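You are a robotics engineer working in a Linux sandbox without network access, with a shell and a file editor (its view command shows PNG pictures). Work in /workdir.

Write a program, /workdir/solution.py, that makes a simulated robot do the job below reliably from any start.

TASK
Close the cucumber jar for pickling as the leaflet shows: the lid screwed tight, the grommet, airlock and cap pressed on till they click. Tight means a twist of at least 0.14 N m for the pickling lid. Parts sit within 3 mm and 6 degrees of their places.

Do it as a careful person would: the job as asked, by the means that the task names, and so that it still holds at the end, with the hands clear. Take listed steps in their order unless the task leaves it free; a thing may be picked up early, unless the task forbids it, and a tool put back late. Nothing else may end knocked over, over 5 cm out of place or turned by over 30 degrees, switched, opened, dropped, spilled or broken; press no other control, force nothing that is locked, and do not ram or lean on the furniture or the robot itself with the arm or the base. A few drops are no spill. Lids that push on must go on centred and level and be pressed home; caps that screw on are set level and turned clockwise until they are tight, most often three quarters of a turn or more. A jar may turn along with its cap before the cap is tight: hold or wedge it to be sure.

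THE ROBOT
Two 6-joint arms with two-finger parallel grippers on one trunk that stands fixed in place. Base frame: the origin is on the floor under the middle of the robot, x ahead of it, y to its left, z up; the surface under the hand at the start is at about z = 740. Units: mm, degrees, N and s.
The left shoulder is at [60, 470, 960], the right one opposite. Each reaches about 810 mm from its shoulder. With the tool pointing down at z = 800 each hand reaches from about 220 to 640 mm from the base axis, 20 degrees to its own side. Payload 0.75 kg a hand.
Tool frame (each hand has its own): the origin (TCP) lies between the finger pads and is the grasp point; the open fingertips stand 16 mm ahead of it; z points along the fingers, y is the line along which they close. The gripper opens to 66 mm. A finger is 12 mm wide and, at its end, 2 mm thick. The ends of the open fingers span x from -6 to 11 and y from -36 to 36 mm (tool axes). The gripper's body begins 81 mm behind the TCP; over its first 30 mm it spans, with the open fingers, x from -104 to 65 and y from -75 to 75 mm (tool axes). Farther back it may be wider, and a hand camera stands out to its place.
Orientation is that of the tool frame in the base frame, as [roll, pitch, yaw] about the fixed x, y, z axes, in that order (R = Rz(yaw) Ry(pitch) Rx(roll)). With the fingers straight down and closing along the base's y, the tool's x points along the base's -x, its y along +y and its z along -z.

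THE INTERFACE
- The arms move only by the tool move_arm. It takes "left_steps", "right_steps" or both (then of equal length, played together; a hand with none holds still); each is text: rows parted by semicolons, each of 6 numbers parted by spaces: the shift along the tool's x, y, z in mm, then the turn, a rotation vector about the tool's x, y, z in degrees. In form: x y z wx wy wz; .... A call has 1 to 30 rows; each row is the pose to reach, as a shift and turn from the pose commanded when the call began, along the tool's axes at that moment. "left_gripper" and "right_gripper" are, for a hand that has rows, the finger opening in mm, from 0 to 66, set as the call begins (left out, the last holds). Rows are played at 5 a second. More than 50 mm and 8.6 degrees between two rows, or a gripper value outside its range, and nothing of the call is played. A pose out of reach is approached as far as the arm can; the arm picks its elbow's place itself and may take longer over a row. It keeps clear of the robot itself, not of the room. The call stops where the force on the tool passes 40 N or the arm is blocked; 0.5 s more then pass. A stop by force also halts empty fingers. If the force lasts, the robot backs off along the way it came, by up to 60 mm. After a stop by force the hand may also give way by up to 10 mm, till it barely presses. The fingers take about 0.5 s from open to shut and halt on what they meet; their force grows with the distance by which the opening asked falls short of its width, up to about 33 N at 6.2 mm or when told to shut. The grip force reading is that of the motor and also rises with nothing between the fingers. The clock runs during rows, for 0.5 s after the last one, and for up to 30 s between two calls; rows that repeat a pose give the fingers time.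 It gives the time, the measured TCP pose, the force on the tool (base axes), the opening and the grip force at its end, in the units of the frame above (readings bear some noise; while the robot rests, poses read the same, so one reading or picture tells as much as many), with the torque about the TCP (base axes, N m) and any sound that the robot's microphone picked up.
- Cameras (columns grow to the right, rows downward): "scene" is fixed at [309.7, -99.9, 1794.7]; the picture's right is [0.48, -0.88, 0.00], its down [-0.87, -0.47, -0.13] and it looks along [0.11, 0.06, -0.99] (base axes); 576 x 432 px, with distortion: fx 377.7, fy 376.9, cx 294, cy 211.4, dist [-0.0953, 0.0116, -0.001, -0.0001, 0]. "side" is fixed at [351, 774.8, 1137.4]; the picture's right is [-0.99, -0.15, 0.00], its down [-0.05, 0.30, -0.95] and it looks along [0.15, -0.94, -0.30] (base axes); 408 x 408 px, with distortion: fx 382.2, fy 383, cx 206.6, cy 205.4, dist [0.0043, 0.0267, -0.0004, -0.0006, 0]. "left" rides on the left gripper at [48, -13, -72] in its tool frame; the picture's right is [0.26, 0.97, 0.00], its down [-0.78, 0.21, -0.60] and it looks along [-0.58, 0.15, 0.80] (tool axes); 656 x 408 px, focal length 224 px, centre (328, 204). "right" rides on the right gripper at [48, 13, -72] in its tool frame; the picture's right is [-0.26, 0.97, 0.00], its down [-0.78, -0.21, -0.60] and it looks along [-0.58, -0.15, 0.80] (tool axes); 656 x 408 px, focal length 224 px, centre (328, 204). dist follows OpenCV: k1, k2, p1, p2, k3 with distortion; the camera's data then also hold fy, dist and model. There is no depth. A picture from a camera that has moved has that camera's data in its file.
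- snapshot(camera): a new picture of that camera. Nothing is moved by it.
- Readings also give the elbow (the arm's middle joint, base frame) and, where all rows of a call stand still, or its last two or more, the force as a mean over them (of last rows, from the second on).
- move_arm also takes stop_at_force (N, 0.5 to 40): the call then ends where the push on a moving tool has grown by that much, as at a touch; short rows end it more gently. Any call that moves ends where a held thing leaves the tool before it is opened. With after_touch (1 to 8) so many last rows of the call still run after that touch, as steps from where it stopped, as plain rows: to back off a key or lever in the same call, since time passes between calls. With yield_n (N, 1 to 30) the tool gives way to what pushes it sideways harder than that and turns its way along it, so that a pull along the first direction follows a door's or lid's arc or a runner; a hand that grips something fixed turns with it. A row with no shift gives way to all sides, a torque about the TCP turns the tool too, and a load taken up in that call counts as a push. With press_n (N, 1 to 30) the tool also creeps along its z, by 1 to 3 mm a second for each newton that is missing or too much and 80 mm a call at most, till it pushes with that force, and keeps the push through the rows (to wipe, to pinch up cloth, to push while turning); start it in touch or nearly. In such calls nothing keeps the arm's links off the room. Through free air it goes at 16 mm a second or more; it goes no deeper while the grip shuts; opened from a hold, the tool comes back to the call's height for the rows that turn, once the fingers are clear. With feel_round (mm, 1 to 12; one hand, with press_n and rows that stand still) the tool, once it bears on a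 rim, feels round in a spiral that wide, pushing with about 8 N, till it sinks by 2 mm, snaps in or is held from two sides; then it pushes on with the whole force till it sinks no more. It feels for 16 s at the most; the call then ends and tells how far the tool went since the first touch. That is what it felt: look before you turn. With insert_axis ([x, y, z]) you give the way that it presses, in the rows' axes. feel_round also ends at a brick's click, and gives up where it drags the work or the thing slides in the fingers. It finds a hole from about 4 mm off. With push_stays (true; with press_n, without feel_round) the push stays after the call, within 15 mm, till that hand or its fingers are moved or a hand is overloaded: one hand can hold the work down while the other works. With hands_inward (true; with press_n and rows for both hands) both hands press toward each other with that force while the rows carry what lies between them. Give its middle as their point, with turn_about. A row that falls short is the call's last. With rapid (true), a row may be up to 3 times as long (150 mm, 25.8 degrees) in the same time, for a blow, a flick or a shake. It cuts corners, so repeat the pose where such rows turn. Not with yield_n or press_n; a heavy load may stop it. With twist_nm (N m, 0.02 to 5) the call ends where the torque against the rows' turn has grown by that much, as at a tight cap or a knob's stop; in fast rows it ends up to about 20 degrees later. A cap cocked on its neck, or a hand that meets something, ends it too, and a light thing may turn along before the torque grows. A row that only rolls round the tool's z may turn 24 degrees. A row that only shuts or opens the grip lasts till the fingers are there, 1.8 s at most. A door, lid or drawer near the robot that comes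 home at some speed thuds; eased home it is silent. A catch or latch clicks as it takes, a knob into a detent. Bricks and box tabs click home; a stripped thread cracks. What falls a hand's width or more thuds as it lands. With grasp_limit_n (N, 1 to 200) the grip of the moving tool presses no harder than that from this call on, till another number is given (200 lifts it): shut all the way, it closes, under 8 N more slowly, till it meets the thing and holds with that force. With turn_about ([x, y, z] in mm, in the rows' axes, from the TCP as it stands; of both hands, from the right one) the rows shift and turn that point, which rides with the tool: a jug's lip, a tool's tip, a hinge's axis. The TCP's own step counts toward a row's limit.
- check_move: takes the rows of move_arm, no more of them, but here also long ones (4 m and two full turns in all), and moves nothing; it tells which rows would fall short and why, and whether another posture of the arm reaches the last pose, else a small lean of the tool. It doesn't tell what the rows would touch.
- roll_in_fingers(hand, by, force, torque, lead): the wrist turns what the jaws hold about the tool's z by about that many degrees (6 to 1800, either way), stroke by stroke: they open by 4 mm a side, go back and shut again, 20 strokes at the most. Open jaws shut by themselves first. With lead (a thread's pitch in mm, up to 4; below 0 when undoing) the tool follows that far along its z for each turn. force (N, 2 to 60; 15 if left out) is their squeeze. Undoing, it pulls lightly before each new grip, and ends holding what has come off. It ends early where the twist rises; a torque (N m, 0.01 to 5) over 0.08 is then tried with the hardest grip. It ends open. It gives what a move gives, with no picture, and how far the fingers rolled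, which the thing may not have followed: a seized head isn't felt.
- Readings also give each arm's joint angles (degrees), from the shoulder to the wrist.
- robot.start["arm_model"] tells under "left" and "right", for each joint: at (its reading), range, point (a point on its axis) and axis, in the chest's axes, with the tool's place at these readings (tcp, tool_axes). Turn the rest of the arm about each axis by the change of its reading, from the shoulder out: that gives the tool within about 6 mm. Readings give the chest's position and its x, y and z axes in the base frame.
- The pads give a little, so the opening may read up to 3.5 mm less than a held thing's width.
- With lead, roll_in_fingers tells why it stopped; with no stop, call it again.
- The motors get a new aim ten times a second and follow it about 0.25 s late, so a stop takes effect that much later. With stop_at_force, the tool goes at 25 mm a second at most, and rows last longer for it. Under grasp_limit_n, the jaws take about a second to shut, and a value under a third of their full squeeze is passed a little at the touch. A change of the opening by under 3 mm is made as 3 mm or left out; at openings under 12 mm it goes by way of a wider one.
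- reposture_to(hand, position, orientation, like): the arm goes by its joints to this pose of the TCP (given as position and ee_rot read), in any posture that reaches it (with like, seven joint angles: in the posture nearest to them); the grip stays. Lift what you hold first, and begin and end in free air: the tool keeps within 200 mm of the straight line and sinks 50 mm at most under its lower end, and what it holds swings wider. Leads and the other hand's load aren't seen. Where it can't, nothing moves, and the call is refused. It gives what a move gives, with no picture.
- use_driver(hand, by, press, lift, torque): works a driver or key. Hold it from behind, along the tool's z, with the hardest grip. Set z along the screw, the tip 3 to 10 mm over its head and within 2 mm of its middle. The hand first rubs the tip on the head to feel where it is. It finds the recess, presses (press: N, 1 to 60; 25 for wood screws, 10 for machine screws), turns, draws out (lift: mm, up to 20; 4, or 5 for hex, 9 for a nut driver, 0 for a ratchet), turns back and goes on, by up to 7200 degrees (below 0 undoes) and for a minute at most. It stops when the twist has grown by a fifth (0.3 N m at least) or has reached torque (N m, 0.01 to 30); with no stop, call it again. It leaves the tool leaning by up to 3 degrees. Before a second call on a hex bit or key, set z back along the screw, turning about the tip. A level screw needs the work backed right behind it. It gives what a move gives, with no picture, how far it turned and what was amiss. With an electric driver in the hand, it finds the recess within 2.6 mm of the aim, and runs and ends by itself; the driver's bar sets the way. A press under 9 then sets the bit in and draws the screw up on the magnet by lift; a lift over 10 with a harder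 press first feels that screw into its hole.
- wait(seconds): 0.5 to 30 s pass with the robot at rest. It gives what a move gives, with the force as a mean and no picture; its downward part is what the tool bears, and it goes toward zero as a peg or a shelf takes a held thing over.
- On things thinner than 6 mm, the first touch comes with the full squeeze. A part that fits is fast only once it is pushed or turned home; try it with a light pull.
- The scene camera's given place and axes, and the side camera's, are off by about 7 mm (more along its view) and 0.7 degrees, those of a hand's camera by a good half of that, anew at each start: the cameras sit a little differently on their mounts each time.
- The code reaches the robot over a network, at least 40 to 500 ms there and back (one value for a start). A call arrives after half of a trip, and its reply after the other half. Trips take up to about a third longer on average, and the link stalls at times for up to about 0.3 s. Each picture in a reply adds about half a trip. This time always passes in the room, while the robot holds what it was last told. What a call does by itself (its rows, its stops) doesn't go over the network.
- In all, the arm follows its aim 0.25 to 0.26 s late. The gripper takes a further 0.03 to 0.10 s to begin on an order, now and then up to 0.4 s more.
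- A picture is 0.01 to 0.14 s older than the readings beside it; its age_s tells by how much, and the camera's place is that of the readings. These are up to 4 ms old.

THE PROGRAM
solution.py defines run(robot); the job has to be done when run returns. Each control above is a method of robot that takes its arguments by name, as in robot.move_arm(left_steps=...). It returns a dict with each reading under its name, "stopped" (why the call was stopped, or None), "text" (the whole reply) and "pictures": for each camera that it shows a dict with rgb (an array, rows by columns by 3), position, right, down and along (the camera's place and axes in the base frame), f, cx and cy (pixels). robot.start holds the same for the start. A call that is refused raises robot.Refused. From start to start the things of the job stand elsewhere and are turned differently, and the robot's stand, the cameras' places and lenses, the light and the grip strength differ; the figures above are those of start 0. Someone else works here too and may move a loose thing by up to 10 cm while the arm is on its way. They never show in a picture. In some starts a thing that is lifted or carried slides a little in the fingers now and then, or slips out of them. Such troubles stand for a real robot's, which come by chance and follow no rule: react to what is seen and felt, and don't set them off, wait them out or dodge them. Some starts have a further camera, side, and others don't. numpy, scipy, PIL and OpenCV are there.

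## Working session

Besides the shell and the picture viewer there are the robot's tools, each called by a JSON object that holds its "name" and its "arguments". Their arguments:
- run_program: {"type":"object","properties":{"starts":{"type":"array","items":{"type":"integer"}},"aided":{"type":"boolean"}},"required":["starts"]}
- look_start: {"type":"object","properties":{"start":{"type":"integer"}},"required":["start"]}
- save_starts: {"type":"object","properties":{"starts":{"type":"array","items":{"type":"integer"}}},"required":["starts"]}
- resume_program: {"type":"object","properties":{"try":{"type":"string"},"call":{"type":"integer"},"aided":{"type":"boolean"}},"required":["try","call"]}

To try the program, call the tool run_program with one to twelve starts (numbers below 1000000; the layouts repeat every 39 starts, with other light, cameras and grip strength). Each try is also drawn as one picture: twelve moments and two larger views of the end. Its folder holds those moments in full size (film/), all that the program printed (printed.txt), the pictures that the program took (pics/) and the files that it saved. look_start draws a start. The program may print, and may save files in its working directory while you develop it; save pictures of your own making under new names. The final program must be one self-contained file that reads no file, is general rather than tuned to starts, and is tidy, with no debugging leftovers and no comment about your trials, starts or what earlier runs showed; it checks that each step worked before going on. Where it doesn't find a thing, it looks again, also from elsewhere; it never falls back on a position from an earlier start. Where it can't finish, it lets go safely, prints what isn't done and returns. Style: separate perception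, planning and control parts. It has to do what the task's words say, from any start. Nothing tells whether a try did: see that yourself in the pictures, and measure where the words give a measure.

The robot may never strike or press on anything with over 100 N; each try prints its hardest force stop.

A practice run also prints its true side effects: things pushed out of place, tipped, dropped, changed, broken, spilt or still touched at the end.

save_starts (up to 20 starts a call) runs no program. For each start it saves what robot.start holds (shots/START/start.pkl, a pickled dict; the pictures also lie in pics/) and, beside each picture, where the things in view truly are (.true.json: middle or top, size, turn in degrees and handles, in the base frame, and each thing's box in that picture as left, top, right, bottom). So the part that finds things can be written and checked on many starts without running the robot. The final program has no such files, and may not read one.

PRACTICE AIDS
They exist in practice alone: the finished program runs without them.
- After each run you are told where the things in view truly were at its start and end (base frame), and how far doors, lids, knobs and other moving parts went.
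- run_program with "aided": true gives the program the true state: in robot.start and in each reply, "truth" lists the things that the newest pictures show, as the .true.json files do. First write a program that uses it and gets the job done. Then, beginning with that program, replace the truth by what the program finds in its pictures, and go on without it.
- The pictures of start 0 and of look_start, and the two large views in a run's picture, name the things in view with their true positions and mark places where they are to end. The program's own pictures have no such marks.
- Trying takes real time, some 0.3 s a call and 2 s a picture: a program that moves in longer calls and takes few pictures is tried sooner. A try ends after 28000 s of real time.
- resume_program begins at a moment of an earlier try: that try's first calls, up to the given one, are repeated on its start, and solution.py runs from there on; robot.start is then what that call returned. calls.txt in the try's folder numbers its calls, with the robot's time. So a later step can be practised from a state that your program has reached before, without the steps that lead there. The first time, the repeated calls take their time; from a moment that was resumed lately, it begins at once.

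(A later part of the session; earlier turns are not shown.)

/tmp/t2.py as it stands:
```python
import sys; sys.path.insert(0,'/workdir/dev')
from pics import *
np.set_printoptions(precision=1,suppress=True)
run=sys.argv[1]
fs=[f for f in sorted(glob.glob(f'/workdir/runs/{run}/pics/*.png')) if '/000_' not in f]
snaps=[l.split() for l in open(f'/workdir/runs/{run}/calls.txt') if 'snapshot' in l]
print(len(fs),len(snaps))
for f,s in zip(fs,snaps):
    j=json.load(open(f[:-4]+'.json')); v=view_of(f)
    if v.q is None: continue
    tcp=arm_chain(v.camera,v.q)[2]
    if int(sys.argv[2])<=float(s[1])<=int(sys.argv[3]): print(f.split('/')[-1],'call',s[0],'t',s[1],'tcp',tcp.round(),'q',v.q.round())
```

View /workdir/v/259_b.png

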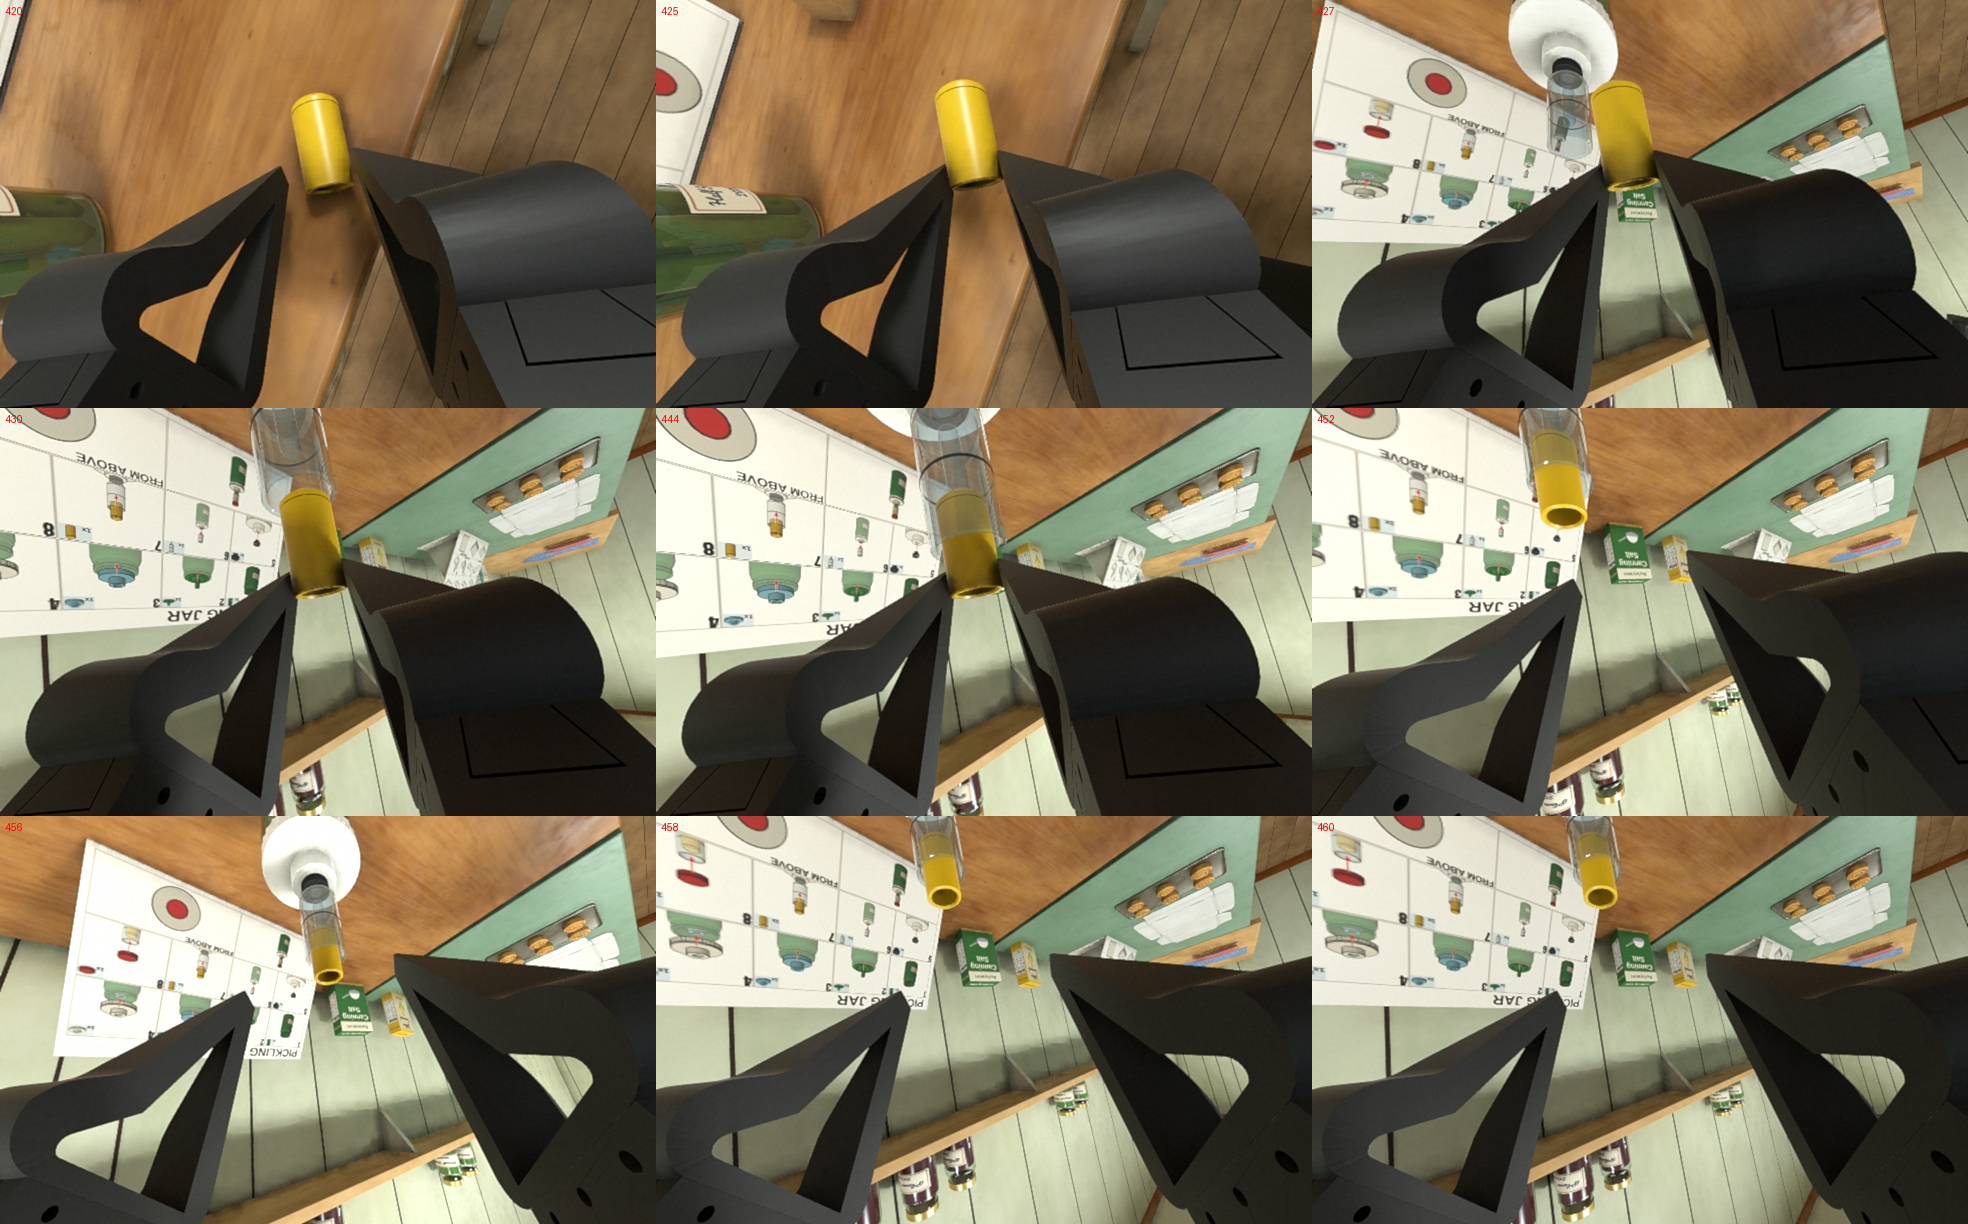

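View /workdir/v/259_a.png

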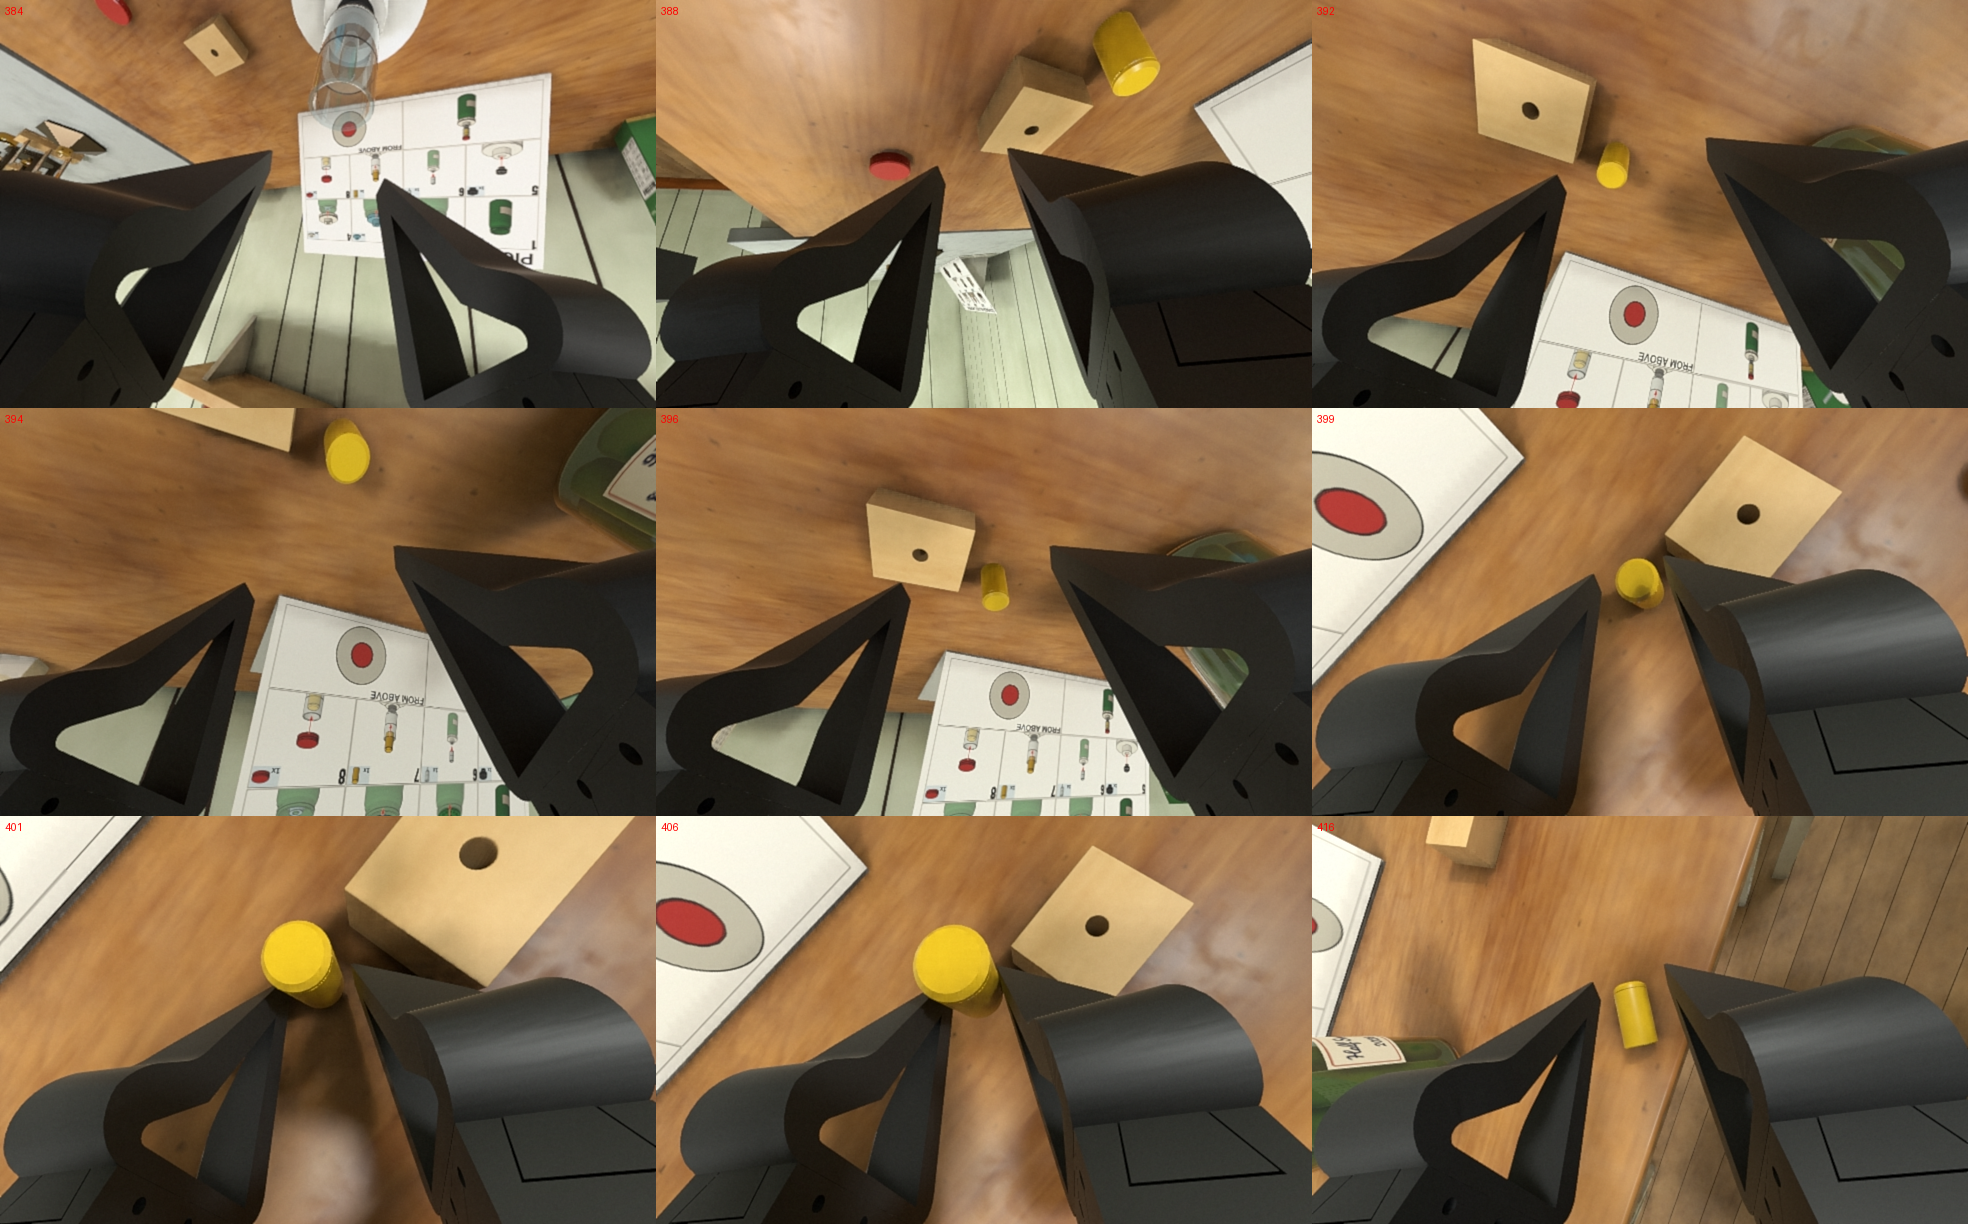

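```bash
cd /workdir && python3 /tmp/t2.py 057_start259 330 480 | tail -32; cat dev/src/20_perception.py
```

```text
181 181
258_left.png call 223 t 335.1 tcp [523.  62. 965.] q [ 45.  40.  52. -12.  65.  11.]
262_right.png call 226 t 344.4 tcp [534. -58. 853.] q [ 46.  44.  70. -27.  38.  47.]
265_right.png call 229 t 347.9 tcp [536. -52. 776.] q [ 46.  52.  70. -35.  30.  56.]
270_right.png call 234 t 356.1 tcp [534. -52. 813.] q [ 47.  48.  69. -30.  35.  50.]
272_right.png call 236 t 360.1 tcp [ 489.   53. 1011.] q [50. 48. 32.  2. 63. -3.]
276_right.png call 239 t 364.2 tcp [515.  53. 957.] q [48. 54. 30.  3. 60. -6.]
288_right.png call 251 t 378.4 tcp [ 495.   29. 1049.] q [48. 45. 28.  3. 70. -5.]
292_left.png call 254 t 387.6 tcp [528.  66. 977.] q [42. 45. 39. -5. 77. -1.]
308_left.png call 269 t 406.1 tcp [530.  65. 977.] q [42. 46. 36. -5. 79. -1.]
312_right.png call 272 t 426.2 tcp [ 621. -332.  821.] q [13. 56. 45.  2. 79. -5.]
314_right.png call 274 t 428.7 tcp [ 624. -331.  776.] q [13. 60. 47.  2. 73. -3.]
318_right.png call 278 t 434.1 tcp [ 621. -331.  818.] q [13. 57. 45.  2. 79. -3.]
328_right.png call 287 t 448.6 tcp [357. -69. 827.] q [43. 54. 55. 28. 94. 34.]
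330_right.png call 289 t 451.0 tcp [354. -72. 773.] q [43. 60. 55. 28. 91. 31.]
334_right.png call 293 t 456.1 tcp [355. -72. 819.] q [43. 55. 55. 28. 95. 33.]
336_right.png call 295 t 460.1 tcp [ 518.  -48. 1061.] q [42. 42. 29.  1. 81. -0.]
339_right.png call 298 t 464.1 tcp [ 518.   49. 1024.] q [ 51.  38.  56. -14.  33.  16.]
353_right.png call 311 t 479.1 tcp [516.  48. 998.] q [ 51.  37.  65. -19.  21.  20.]
# =============================================================================================
# Perception: pictures, outlines and the calibration of the arms
# =============================================================================================

# Edges of a finger in the tool frame, y counted outward from its pad, and a hull round it.
FINGER_EDGES = np.array([[16.02, 16.65, -20.0], [7.99, 0.66, 18.51], [-2.04, 0.26, 17.51],
                         [-23.34, 5.92, -45.0]])
FINGER_HULL = np.vstack([FINGER_EDGES, [[18, 20, -24], [20, 34, -28], [22, 44, -45], [22, 6, -50],
                                        [-24, 6, -75], [0, 60, -60]]])
TABLE_GRID = np.stack(np.meshgrid(np.arange(160.0, 780, 4), np.arange(-620.0, 540, 4), [0.0]),
                      axis=-1).reshape(-1, 3)


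def gauss_newton(errors, start, mean, stiffness, scale, rounds=2):
    """Robust least squares with a Gaussian prior; errors(x) has one row per measurement."""
    x = np.array(start, float)
    for _ in range(rounds):
        error = errors(x)
        slope = np.stack([errors(x + 1e-3 * step) - error for step in np.eye(len(x))], -1) * 1e3
        weight = 1 / np.sqrt(1 + np.sum(error**2, axis=1, keepdims=True) / scale**2)
        slope = (slope * weight[..., None]).reshape(-1, len(x))
        information = slope.T @ slope
        x -= np.linalg.solve(information + stiffness,
                             slope.T @ (error * weight).ravel() + stiffness @ (x - mean))
    return x, information


def hand_camera(side):
    """The nominal place and axes of a hand's camera in its tool frame."""
    s = SIDES[side]
    along = unit(np.array([-0.5767, -0.1528 * s, 0.8025]))
    down = unit(np.cross(along, [-0.256 * s, 0.9667, 0.0]))
    return np.array([48.2, 12.8 * s, -72.1]), np.column_stack([np.cross(down, along), down, along])


def both_fingers(points, opening):
    points = points + [0.0, opening / 2, 0.0]
    return np.stack([points, points * [1, -1, 1]])


def sample(image, pixels):
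    grid = pixels.reshape(-1, pixels.shape[-2], 2).astype(np.float32)
    parts = [cv2.remap(image, part, None, cv2.INTER_LINEAR, borderMode=cv2.BORDER_CONSTANT)
             for part in np.array_split(grid, len(grid) // 30000 + 1)]
    return np.concatenate(parts).reshape(pixels.shape[:-1] + image.shape[2:])


class View:
    """A picture and where it was taken from; Rig.aim puts in the calibrated pose."""

    def __init__(self, camera, picture):
        self.camera = camera
        self.q = self.opening = None           # of the arm, if the camera rides on one
        self.image = cv2.GaussianBlur(picture["rgb"].astype(np.float32), (0, 0), 0.6)
        given = np.column_stack([picture["right"], picture["down"], picture["along"]])
        self.given_axes = self.axes = Rotation.from_matrix(given).as_matrix()
        self.given_place = self.place = np.array(picture["position"], float)
        self.given_focal = self.focal = np.array([picture["f"], picture.get("fy", picture["f"])])
        self.centre = np.array([picture["cx"], picture["cy"]]) - 0.5
        self.distortion = picture.get("dist")
        self.wood, self.free, self.cache = None, None, {}

    def without_picture(self):
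        view = copy(self)
        view.image, view.free, view.cache = None, None, {}
        return view

    def project(self, points):
        local = (points - self.place) @ self.axes
        flat = np.clip(local[..., :2] / np.maximum(local[..., 2:], 1.0), -20, 20)
        if self.distortion is not None:
            squared = np.minimum(np.sum(flat**2, axis=-1, keepdims=True), 1.5)
            flat = flat * (1 + self.distortion[0] * squared + self.distortion[1] * squared**2)
        return flat * self.focal + self.centre

    def pixel_size(self, point):
        return max((point - self.place) @ self.axes[:, 2], 20.0) / self.focal[0]

    def tones(self):
        red, green, blue = cv2.split(np.log(self.image + 12))
        return np.dstack([red - green, blue - green, green])

    def likeness(self, colour):
        """For each pixel, how well it fits a range of colour, from 0 to 1."""
        if colour not in self.cache:
            tones = self.tones() - self.wood
            excess = (tones - np.clip(tones, *np.float32(colour))) / np.float32([0.04, 0.05, 0.12])
            self.cache = dict(list(self.cache.items())[-1:])
            self.cache[colour] = np.exp(-0.5 * np.einsum("ijk,ijk->ij", excess, excess))
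        return self.cache[colour]

    def paint(self, mask, points):
        """Blanks the convex outline of some points in a mask."""
        if np.min((points - self.place) @ self.axes[:, 2]) > 1:
            hull = cv2.convexHull(np.round(self.project(points)).astype(np.int32))
            cv2.fillConvexPoly(mask, hull, 0)

    def free_of(self, things):
        """The mask of what neither the fingers nor these things hide."""
        mask = self.free.copy()
        for thing in things:
            rings = thing.hull(24)
            for pair in zip(rings, rings[1:]):
                self.paint(mask, np.vstack(pair))
        return cv2.erode(mask, np.ones((5, 5)), borderValue=0)

    def through_mouth(self, thing):
        """This view with everything masked but what shows in the top of a hollow thing."""
        view, outside = copy(self), np.ones_like(self.free)
        shape, angles = thing.shape, np.linspace(0, 2 * np.pi, 30)
        self.paint(outside, thing.points(shape.radius + 1, shape.height, angles))
        view.free = self.free * (1 - outside)
        return view

    def normals(self, points, tangents):
        """Directions in the picture across lines through these points."""
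        return unit(self.project(points + 0.5 * tangents) - self.project(points))[:, ::-1] * [1, -1]

    def edges(self, points, tangents, reach):
        """The edge nearest to each point, within reach pixels: its pixel, normal and strength."""
        pixels, normals = self.project(points), self.normals(points, tangents)
        along = normals[:, ::-1] * [-1, 1]
        offsets = 0.5 * np.arange(-round(2 * reach) - 2, round(2 * reach) + 3)
        line = pixels[:, None] + normals[:, None] * offsets[:, None]
        colours = sum(sample(self.image, line + k * along[:, None]) for k in (-1, 0, 1)) / 3
        slope = np.linalg.norm(colours[:, 2:] - colours[:, :-2], axis=2)
        before, here, after, offsets = slope[:, :-2], slope[:, 1:-1], slope[:, 2:], offsets[2:-2]
        peaks = (here >= before) & (here >= after) & (here > 3)
        best = np.argmax(peaks * here * np.exp(-0.5 * (offsets / reach)**2), axis=1)
        before, here, after = (a[np.arange(len(best)), best] for a in (before, here, after))
        bend = np.minimum(before - 2 * here + after, -1e-6)
        finer = np.clip(0.25 * (before - after) / bend, -0.3, 0.3)
        found = pixels + normals * (offsets[best] + finer)[:, None]
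        return found, normals, peaks.any(axis=1) * np.minimum(here / 15, 1)


def taken_by(camera, views):
    return [view for view in views if view.camera == camera]


def dazzled(views):
    """Whether one camera's pictures are too washed out to work by."""
    return np.mean([view.image.min(axis=2) > 245 for view in views]) > 0.5


def wood_tone(views):
    """The table's colour as one camera shows it; other colours are judged against it."""
    tones = np.vstack([view.tones()[::4, ::4].reshape(-1, 3) for view in views])
    woody = (np.abs(tones[:, 0] - 0.4) < 0.26) & (np.abs(tones[:, 1] + 0.55) < 0.3)
    return np.median(tones[woody], axis=0)


def outline(thing, eye, spacing):
    """Points and tangents of the edges that show from the eye, and which of them are contours."""
    shape = thing.shape
    local = (eye - thing.foot) @ frame_along(thing.axis)
    distance, facing = np.hypot(local[0], local[1]), np.arctan2(local[1], local[0])
    corners = np.array(shape.profile, float)
    runs = np.roll(corners, -1, axis=0) - corners
    normals = unit(runs[:, ::-1] * [1, -1])
    rows = []

    def circle(radius):
        return np.linspace(0, 2 * np.pi, int(np.clip(2 * np.pi * radius / spacing, 16, 90)), False)

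    for i, (radius, height) in enumerate(corners):
        if radius > 0 and not shape.clear:
            angle = circle(radius)
            first, second = (n[0] * (distance * np.cos(angle) - radius) + n[1] * (local[2] - height)
                             > 0 for n in (normals[i - 1], normals[i]))
            shows = first | second if runs[i] @ normals[i - 1] < 0 else first & second
            contour = (first ^ second)[shows]
            rows += [(radius, height, a, 0, 0, c) for a, c in zip(angle[shows], contour)]
        if normals[i, 0] > 0.3:
            taper = normals[i, 1] / normals[i, 0]
            cosine = (radius - taper * (local[2] - height)) / max(distance, 1e-6)
            count = int(min(np.linalg.norm(runs[i]) / spacing, 30)) if abs(cosine) < 1 else 0
            flank = [corners[i] + runs[i] * (k + 0.5) / count for k in range(count)]
            rows += [(*point, sign * np.arccos(cosine), *runs[i], 1)
                     for point in flank for sign in (-1, 1)]
    for radius, height in shape.rings:
        rows += [(radius, height, a, 0, 0, 1) for a in circle(radius)]
    radius, height, angle, outward, upward, contour = np.array(rows, float).T
    angle = angle + facing
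    points = thing.points(radius, height, angle)
    onward = thing.points(radius + 1e-3 * outward, height + 1e-3 * upward,
                          angle + 1e-3 * ((outward == 0) & (upward == 0)))
    shows = np.ones(len(points), bool) if shape.clear else ~hides(thing, points, eye)
    return points[shows], unit(onward - points)[shows], contour[shows] > 0


def hides(thing, points, eye):
    """Whether the thing itself lies between each of its points and the eye."""
    shape = thing.shape
    section = np.zeros((int(shape.height * 4) + 9, int(shape.radius * 4) + 9), np.float32)
    cv2.fillPoly(section, [np.round(np.array(shape.profile) * 4 + [0, 4]).astype(np.int32)], 1)
    steps = np.arange(1, np.hypot(shape.height, 2 * shape.radius), 1.2)[:, None]
    rays = (points - thing.foot)[:, None] + unit(eye - points)[:, None] * steps
    height = rays @ thing.axis
    radius = np.sqrt(np.maximum(np.sum(rays**2, axis=-1) - height**2, 0))
    inside = sample(cv2.erode(section, np.ones((3, 3))), np.stack([radius, height + 1], -1) * 4)
    return inside.max(axis=1) > 0.5


def skin(thing):
    """Points spread evenly just inside the part's surface."""
    corners = np.array(thing.shape.profile, float)
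    area = np.linalg.norm(np.diff(corners, axis=0), axis=1) * (corners[1:, 0] + corners[:-1, 0])
    share = np.r_[0, np.cumsum(area + 1e-6)] / area.sum()
    where = (np.arange(40) + 0.5) / 40
    radius, height = (np.interp(where, share, column) for column in corners.T)
    return thing.points(0.85 * radius, height, 2.4 * np.arange(40))


def surround(thing):
    """A level ring of points a little outside the part."""
    hull = thing.hull().reshape(-1, 3) - thing.middle
    angle = np.linspace(0, 2 * np.pi, 20, endpoint=False)
    ways = np.column_stack([np.cos(angle), np.sin(angle), 0 * angle])
    support = hull[np.argmax(hull @ ways.T, axis=0)] * [1, 1, 0]
    return thing.middle + support + ways * (7 + 0.3 * np.ptp(hull[:, 2]))


def table_scores(view, thing, shifts):
    """How well the part, shifted over the table, fits the colours of a view; NaN where unseen."""
    def mean(points, *colours):
        pixels = view.project(points + shifts[:, None])
        free = sample(view.free, pixels)
        total = np.where(free.mean(axis=1) > 0.6, free.sum(axis=1), np.nan)
        return [np.sum(free * sample(view.likeness(c), pixels), axis=1) / total for c in colours]

    inside, = mean(skin(thing), thing.shape.colour)
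    alike, wood = mean(surround(thing), thing.shape.colour, WOOD_COLOUR)
    return inside * np.minimum(wood / 0.45, 1) - alike


def search_table(views, poses, taken=(), doubted=()):
    """Shifts these poses of a part from the origin all over the table, judging them by colour.

    Gives the best pose and its mean score in the views. It leaves out where the things in taken
    are, and any place near two of the doubted points.
    """
    start, shape = poses[0], poses[0].shape
    votes, voters = np.zeros((2, len(TABLE_GRID)))
    for view in views:
        pixels = view.project(start.middle + TABLE_GRID)[:, None]
        width = int(shape.radius / view.pixel_size(np.array([400, 0, TABLE_Z]))) // 2 * 2 + 3
        patches = cv2.blur(view.likeness(shape.colour), (min(width, 31),) * 2)
        near_wood = cv2.blur(view.likeness(WOOD_COLOUR), (min(4 * width, 99),) * 2) > 0.15
        votes += sample(patches * near_wood * view.free, pixels)[:, 0]
        voters += sample(view.free, pixels)[:, 0]
    hopeful = votes > 0.25 * voters + 0.03 * len(views)
    hopeful &= sum(level_length(TABLE_GRID - point) < 50 for point in doubted) < 2
    for other in taken:
        hopeful &= level_length(TABLE_GRID - other.middle) > other.shape.radius
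    shifts = TABLE_GRID[hopeful]
    best = (None, 0.0)
    for thing in poses if len(shifts) else ():
        scores = np.array([table_scores(view, thing, shifts) for view in views])
        scores = np.nansum(scores, axis=0) / (np.isfinite(scores).sum(axis=0) + 0.1 * len(views))
        if scores.max() > best[1]:
            best = (thing.moved(shifts[np.argmax(scores)]), scores.max())
    return best


@dataclass(frozen=True)
class Fit:
    """A part's pose as one view shows it."""
< truncated lines 288-298 >
...f.support > 0.55 and self.support * self.visible > 0.2 and self.colour > 0.3

    def evidence(self):
        """Grows with the edges that this pose explains, for telling unlike poses apart."""
        return (self.support - 0.42) * self.length

    def merit(self):
        return self.good + self.support + 0.3 * self.colour - 0.005 * self.surprise


def displaced(points, middle, moves):
    """Points shifted and turned about a middle, by one move (mm, degrees) or each of many."""
    turns = np.swapaxes(turn(moves[..., 3:]), -1, -2)
    return middle + moves[..., None, :3] + (points - middle) @ turns


class Matcher:
    """Matches a part's outline to a view.

    Each row of spread is one likely error of the guess; x tells how much there is of each.
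    """

    def __init__(self, view, guess, spread, cover):
        self.view, self.guess, self.spread = view, guess, spread
        self.free = view.free_of(cover)
        self.pixel = view.pixel_size(guess.middle)
        self.colour = view.likeness(guess.shape.colour)

    def posed(self, x):
        guess = self.guess
        foot, tip = displaced(np.array([guess.foot, guess.at(1.0)]), guess.middle, x @ self.spread)
        return Thing(guess.shape, foot, tip - foot)

    def mean_in_sight(self, values, pixels):
        seen = sample(self.free, pixels)
        return np.sum(seen * values, axis=1) / (seen.sum(axis=1) + 5)

    def merits(self, thing, moves, reach):
        """For each move, how much the picture changes across the contour, within reach pixels."""
        view = self.view
        points, tangents, contour = outline(thing, view.place, max(3 * self.pixel, 2))
        points, tangents = points[contour], tangents[contour]
        across = reach * view.normals(points, tangents)
        pixels = view.project(displaced(points, thing.middle, moves))

        def change(image):
            return sample(image, pixels + across) - sample(image, pixels - across)

        merit = np.minimum(np.linalg.norm(change(view.image), axis=-1) / (10 + 8 * reach), 1)
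        if not thing.shape.clear:
            merit += np.abs(change(self.colour))
        body = view.project(displaced(skin(thing), thing.middle, moves))
        return (self.mean_in_sight(merit, pixels)
                + min(reach / 3, 1) * self.mean_in_sight(sample(self.colour, body), body))

    def search(self):
        """The x that does best among random ones, drawn from ever narrower ranges."""
        x, random = np.zeros(len(self.spread)), np.random.default_rng(0)
        doubt = np.linalg.norm(self.spread[:, :3], axis=1).max() / self.pixel
        breadth, lengths = 1.5, np.linspace(0, 1, 300)[:, None]**0.5
        for reach in [r for r in (12, 6, 3, 1.5) if r < 0.7 * doubt] + [0.8, 0.8]:
            steps = random.normal(size=(300, len(x))) * lengths * breadth
            merit = self.merits(self.posed(x), steps @ self.spread, reach)
            merit -= 0.005 * np.sum((x + steps)**2, axis=1)
            x = x + steps[np.argsort(merit)[-3:]].mean(axis=0)
            breadth = min(0.6 * breadth, 2 * reach / doubt)
        return x

    def refine(self, x):
        """The fit that comes of drawing the outline from x to the edges nearest to it."""
        view, shape = self.view, self.guess.shape
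        for reach in (1, 1) if shape.clear else (2.5, 1.5, 1.5):
            thing = self.posed(x)
            points, tangents, contour = outline(thing, view.place, 2.5 * self.pixel)
            sight = sample(self.free, view.project(points)[None])[0] > 0.9
            found, normals, strength = view.edges(points, tangents, reach)
            weight = sight * strength * np.where(contour, 1, 0.5)
            weight *= 3 / np.sqrt(max(weight.sum() / 25, 1))
            scale = weight.max() + 1e-6

            def errors(move):
                miss = view.project(displaced(points, thing.middle, move)) - found
                return (weight * np.sum(miss * normals, axis=1))[:, None]

            step, _ = gauss_newton(lambda change: errors(change @ self.spread), 0 * x, -x,
                                   np.eye(len(x)), 0.3 * reach * scale)
            x = x + step
        _, information = gauss_newton(errors, step @ self.spread, 0, np.eye(6), 0.5 * scale, 1)
        thing = self.posed(x)
        return Fit(thing, *self.support(thing), self.tint(thing), x @ x, information[:3, :3])

    def tint(self, thing):
        """The share in the part's colour of its body, or of its top if a clear wall pales it."""
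        points = skin(thing)
        pixels = self.view.project(points[np.argsort(-points[:, 2])])[None]
        seen, alike = sample(self.free, pixels)[0], sample(self.colour, pixels)[0]
        return max(seen[:n] @ alike[:n] / max(seen[:n].sum(), 3) for n in (8, len(points)))

    def support(self, thing):
        """The share of the contour in sight that lies on an edge, and how much is in sight."""
        points, tangents, contour = outline(thing, self.view.place, 2.5 * self.pixel)
        points, tangents = points[contour], tangents[contour]
        pixels, slack = self.view.project(points), max(0.9, thing.shape.haze / self.pixel)
        sight = sample(self.free, pixels[None])[0] > 0.9
        found, _, strength = self.view.edges(points, tangents, slack + 0.6)
        close = np.linalg.norm(found - pixels, axis=1) < slack
        borne_out = np.sum(sight * close * np.minimum(2 * strength, 1))
        return borne_out / max(sight.sum(), 8), sight.mean(), sight.sum()


def fit_outline(view, guess, spread, cover=()):
    """The better of two fits: the one nearest to the guess, and the one that a search finds."""
    matcher = Matcher(view, guess, spread, cover)
    return max(map(matcher.refine, (np.zeros(len(spread)), matcher.search())), key=Fit.merit)


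def agreed_pose(views, starts):
    """The pose that two views both bear out best, or None; each start is a guess and a spread."""
    options = []
    for (guess, spread), (first, second) in product(starts, (views, views[::-1])):
        fit = fit_outline(first, guess, spread)
        if fit.good:
            check = fit_outline(second, fit.thing, spread_of(1, 1.2, 1.5))
            if check.good and fit.support + check.support > 1.4:
                options.append((fit.merit() + check.merit(), check.thing))
    return max(options, key=lambda option: option[0], default=(0, None))[1]


def stem_contrast(view, airlock):
    """How much bluer the picture is on the airlock's stem than beside it; 0 if out of sight."""
    stem = airlock.at(np.arange(3.0, 18, 2)[:, None])
    across = 10 * unit(np.cross(airlock.axis, airlock.foot - view.place))
    pixels = view.project(np.array([stem, stem + across, stem - across]))
    red, _, blue = np.moveaxis(np.log(sample(view.image, pixels) + 12), -1, 0)
    on, *beside = np.mean(blue - red, axis=1)
    return (on - max(beside)) * (sample(view.free, pixels).min() > 0.5)


def spread_of(level=0.0, height=0.0, lean=0.0, heading=0.0):
    """Likely errors of a pose in the room, in mm and degrees."""
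    rows = np.diag([level, level, height, lean, lean, heading]).astype(float)
    return rows[rows.any(axis=1)]


def spread_in_grip(thing, pinch, closing, doubt):
    """Likely errors of a held part's pose: it sinks between the pads, and swivels about them."""
    level = unit(np.cross(closing, UP))
    ways = np.array([np.cross(closing, level), level, closing])
    turns = ways * np.array([[0.5], [0.5], [1.5 * doubt]])
    shifts = ways * np.array([[doubt], [0.3 + 0.25 * doubt], [0.3]])
    return np.block([[shifts, 0 * ways],
                     [np.cross(np.radians(turns), thing.middle - pinch), turns]])


@dataclass
class Sighting:
    """Where a camera saw a landmark, in the camera's own frame."""
    view: View
    landmark: int
    point: np.ndarray
    root: np.ndarray           # turns an error of the point into units of its scatter


class Rig:
    """What is known of the errors of the arms and cameras, refined by every sighting.

    Each camera has 16 values: 6 joint offsets, the shift of its arm's base, the shift and turn
    on its mount, and the error of its focal length in percent.
    """
    HAND_DOUBT = np.array([0.8, 0.35, 0.35, 2.5, 2.5, 2.5, 6, 6, 4, 3.3, 3.3, 3.3, .3, .3, .3, .4])
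    FIXED_DOUBT = np.array([1e-3] * 9 + [9, 9, 9, 0.7, 0.7, 0.7, 0.5])

    def __init__(self):
        self.forget()

    def forget(self):
        doubts = {"left": self.HAND_DOUBT, "right": self.HAND_DOUBT, "scene": self.FIXED_DOUBT}
        self.values = {camera: np.zeros(16) for camera in doubts}
        self.priors = {camera: (np.zeros(16), np.diag(doubt**-2.0))
                       for camera, doubt in doubts.items()}
        self.wood, self.landmarks, self.sightings = {}, [], []

    def chain(self, side, q):
        """The true elbow, wrist, TCP and tool axes at these readings."""
        *points, axes = arm_chain(side, q + self.values[side][:6])
        return *(point + self.values[side][6:9] for point in points), axes

    def tool(self, side, q):
        return self.chain(side, q)[2:]

    def joints(self, side, tcp, axes):
        """The readings at which the tool truly has this pose."""
        return arm_joints(side, tcp - self.values[side][6:9], axes) - self.values[side][:6]

    def mount(self, side, values=None):
        values = self.values[side] if values is None else values
        place, axes = hand_camera(side)
        return place + values[9:12], turn(values[12:15]) @ axes

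    def camera_poses(self, views, values):
        camera = views[0].camera
        if camera not in SIDES:
            return (np.array([view.given_place for view in views]) + values[9:12],
                    turn(values[12:15]) @ np.array([view.given_axes for view in views]))
        _, _, tcp, tool = arm_chain(camera, np.array([view.q for view in views]) + values[:6])
        place, axes = self.mount(camera, values)
        return tcp + values[6:9] + tool @ place, tool @ axes

    def aim(self, view):
        """Gives a view its calibrated pose, its reference colour and the mask of the fingers."""
        values = self.values[view.camera]
        (view.place,), (view.axes,) = self.camera_poses([view], values)
        view.focal = view.given_focal * (1 + values[15] / 100)
        view.wood = self.wood[view.camera]
        view.free = np.ones(view.image.shape[:2], np.float32)
        if view.camera in SIDES:
            tcp, axes = self.tool(view.camera, view.q)
            for hull in both_fingers(FINGER_HULL, view.opening):
                view.paint(view.free, tcp + hull @ axes.T)
        return view

    def learn_mount(self, views):
        """Finds how a hand's camera sits on its mount from the edges of the open fingers."""
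        side, view = views[0].camera, copy(views[0])
        view.image = np.mean([v.image for v in views], axis=0)
        runs = np.diff(FINGER_EDGES, axis=0)
        picks = [(i, t) for i, line in enumerate(((.1, .93, 20), (.25, .75, 8), (.06, .9, 26)))
                 for t in np.linspace(*line)]
        points = np.array([FINGER_EDGES[i] + t * runs[i] for i, t in picks])
        points = both_fingers(points, view.opening).reshape(-1, 3)
        tangents = both_fingers(unit(runs[[i for i, _ in picks]]), 0).reshape(-1, 3)

        def pixels(values):
            view.place, view.axes = self.mount(side, values)
            view.focal = view.given_focal * (1 + values[15] / 100)
            return view.project(points)

        values = np.zeros(16)
        outward = unit(pixels(values) - view.project(points + tangents))[:, ::-1] * [-1, 1]
        outward *= np.repeat([2.5, -2.5], len(picks))[:, None]
        span = np.arange(-11.0, 12)
        shifts = np.stack(np.meshgrid(span, span, np.arange(-10.5, 11, 1.5)), -1).reshape(-1, 1, 3)
        light, trial = np.log(view.image.max(axis=2) + 20), view.project(points - shifts)
        steps = sample(light, trial + outward) - sample(light, trial - outward)
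        values[9:12] = shifts[np.argmax(np.abs(steps.mean(axis=1))), 0]
        mean, stiffness = self.priors[side]
        for reach in (5, 3, 2, 2):
            pixels(values)
            found, normals, strength = view.edges(points, tangents, reach)
            values, information = gauss_newton(
                lambda x: (1.5 * strength * np.sum((pixels(x) - found) * normals, axis=1))[:, None],
                values, mean, stiffness, reach / 3)
        self.values[side], self.priors[side] = values, (values, stiffness + information)

    def add_landmark(self, point):
        self.landmarks.append(np.array(point, float))
        return len(self.landmarks) - 1

    def add_sighting(self, view, landmark, thing, information=None):
        ray = thing.middle - view.place
        pixel = view.pixel_size(thing.middle)
        along = np.outer(unit(ray), unit(ray))
        depth = 0.5 + 0.4 * pixel * np.linalg.norm(ray) / thing.shape.radius
        if information is None:
            scatter = (2 + pixel)**2 * np.eye(3) + (0.2 * np.linalg.norm(ray))**2 * along
        else:
            scatter = (np.linalg.inv(information + 1e-4 * np.eye(3))
                       + (0.2 + 0.2 * pixel)**2 * np.eye(3) + depth**2 * along)
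        root = np.linalg.cholesky(np.linalg.inv(view.axes.T @ scatter @ view.axes)).T
        point = ray @ view.axes * np.r_[view.focal / view.given_focal, 1]
        self.sightings.append(Sighting(view.without_picture(), landmark, point, root))

    def adjust(self, scales=(2.5,)):
        """Refits the errors and the landmarks to all sightings."""
        cameras = list(self.values)
        groups = [[s for s in self.sightings if s.view.camera == camera] for camera in cameras]
        heights = np.array(self.landmarks)[:, 2]
        size = 16 * len(cameras)

        def errors(x):
            marks, rows = np.column_stack([x[size:].reshape(-1, 2), heights]), []
            for group, values in zip(groups, x[:size].reshape(-1, 16)):
                if group:
                    places, axes = self.camera_poses([s.view for s in group], values)
                    rays = marks[[s.landmark for s in group]] - places
                    local = np.einsum("ni,nij->nj", rays, axes)
                    local[:, :2] *= 1 + values[15] / 100
                    misses = local - [s.point for s in group]
                    rows.append(np.einsum("nij,nj->ni", [s.root for s in group], misses))
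            return np.vstack(rows)

        marks = np.array(self.landmarks)[:, :2].ravel()
        x = np.concatenate([*self.values.values(), marks])
        means, stiffnesses = zip(*(self.priors[camera] for camera in cameras))
        mean = np.concatenate([*means, marks])
        stiffness = block_diag(*stiffnesses, 1e-4 * np.eye(len(marks)))
        for scale in scales:
            x, _ = gauss_newton(errors, x, mean, stiffness, scale)
        self.values = dict(zip(cameras, x[:size].reshape(-1, 16)))
        self.landmarks = list(np.column_stack([x[size:].reshape(-1, 2), heights]))
```

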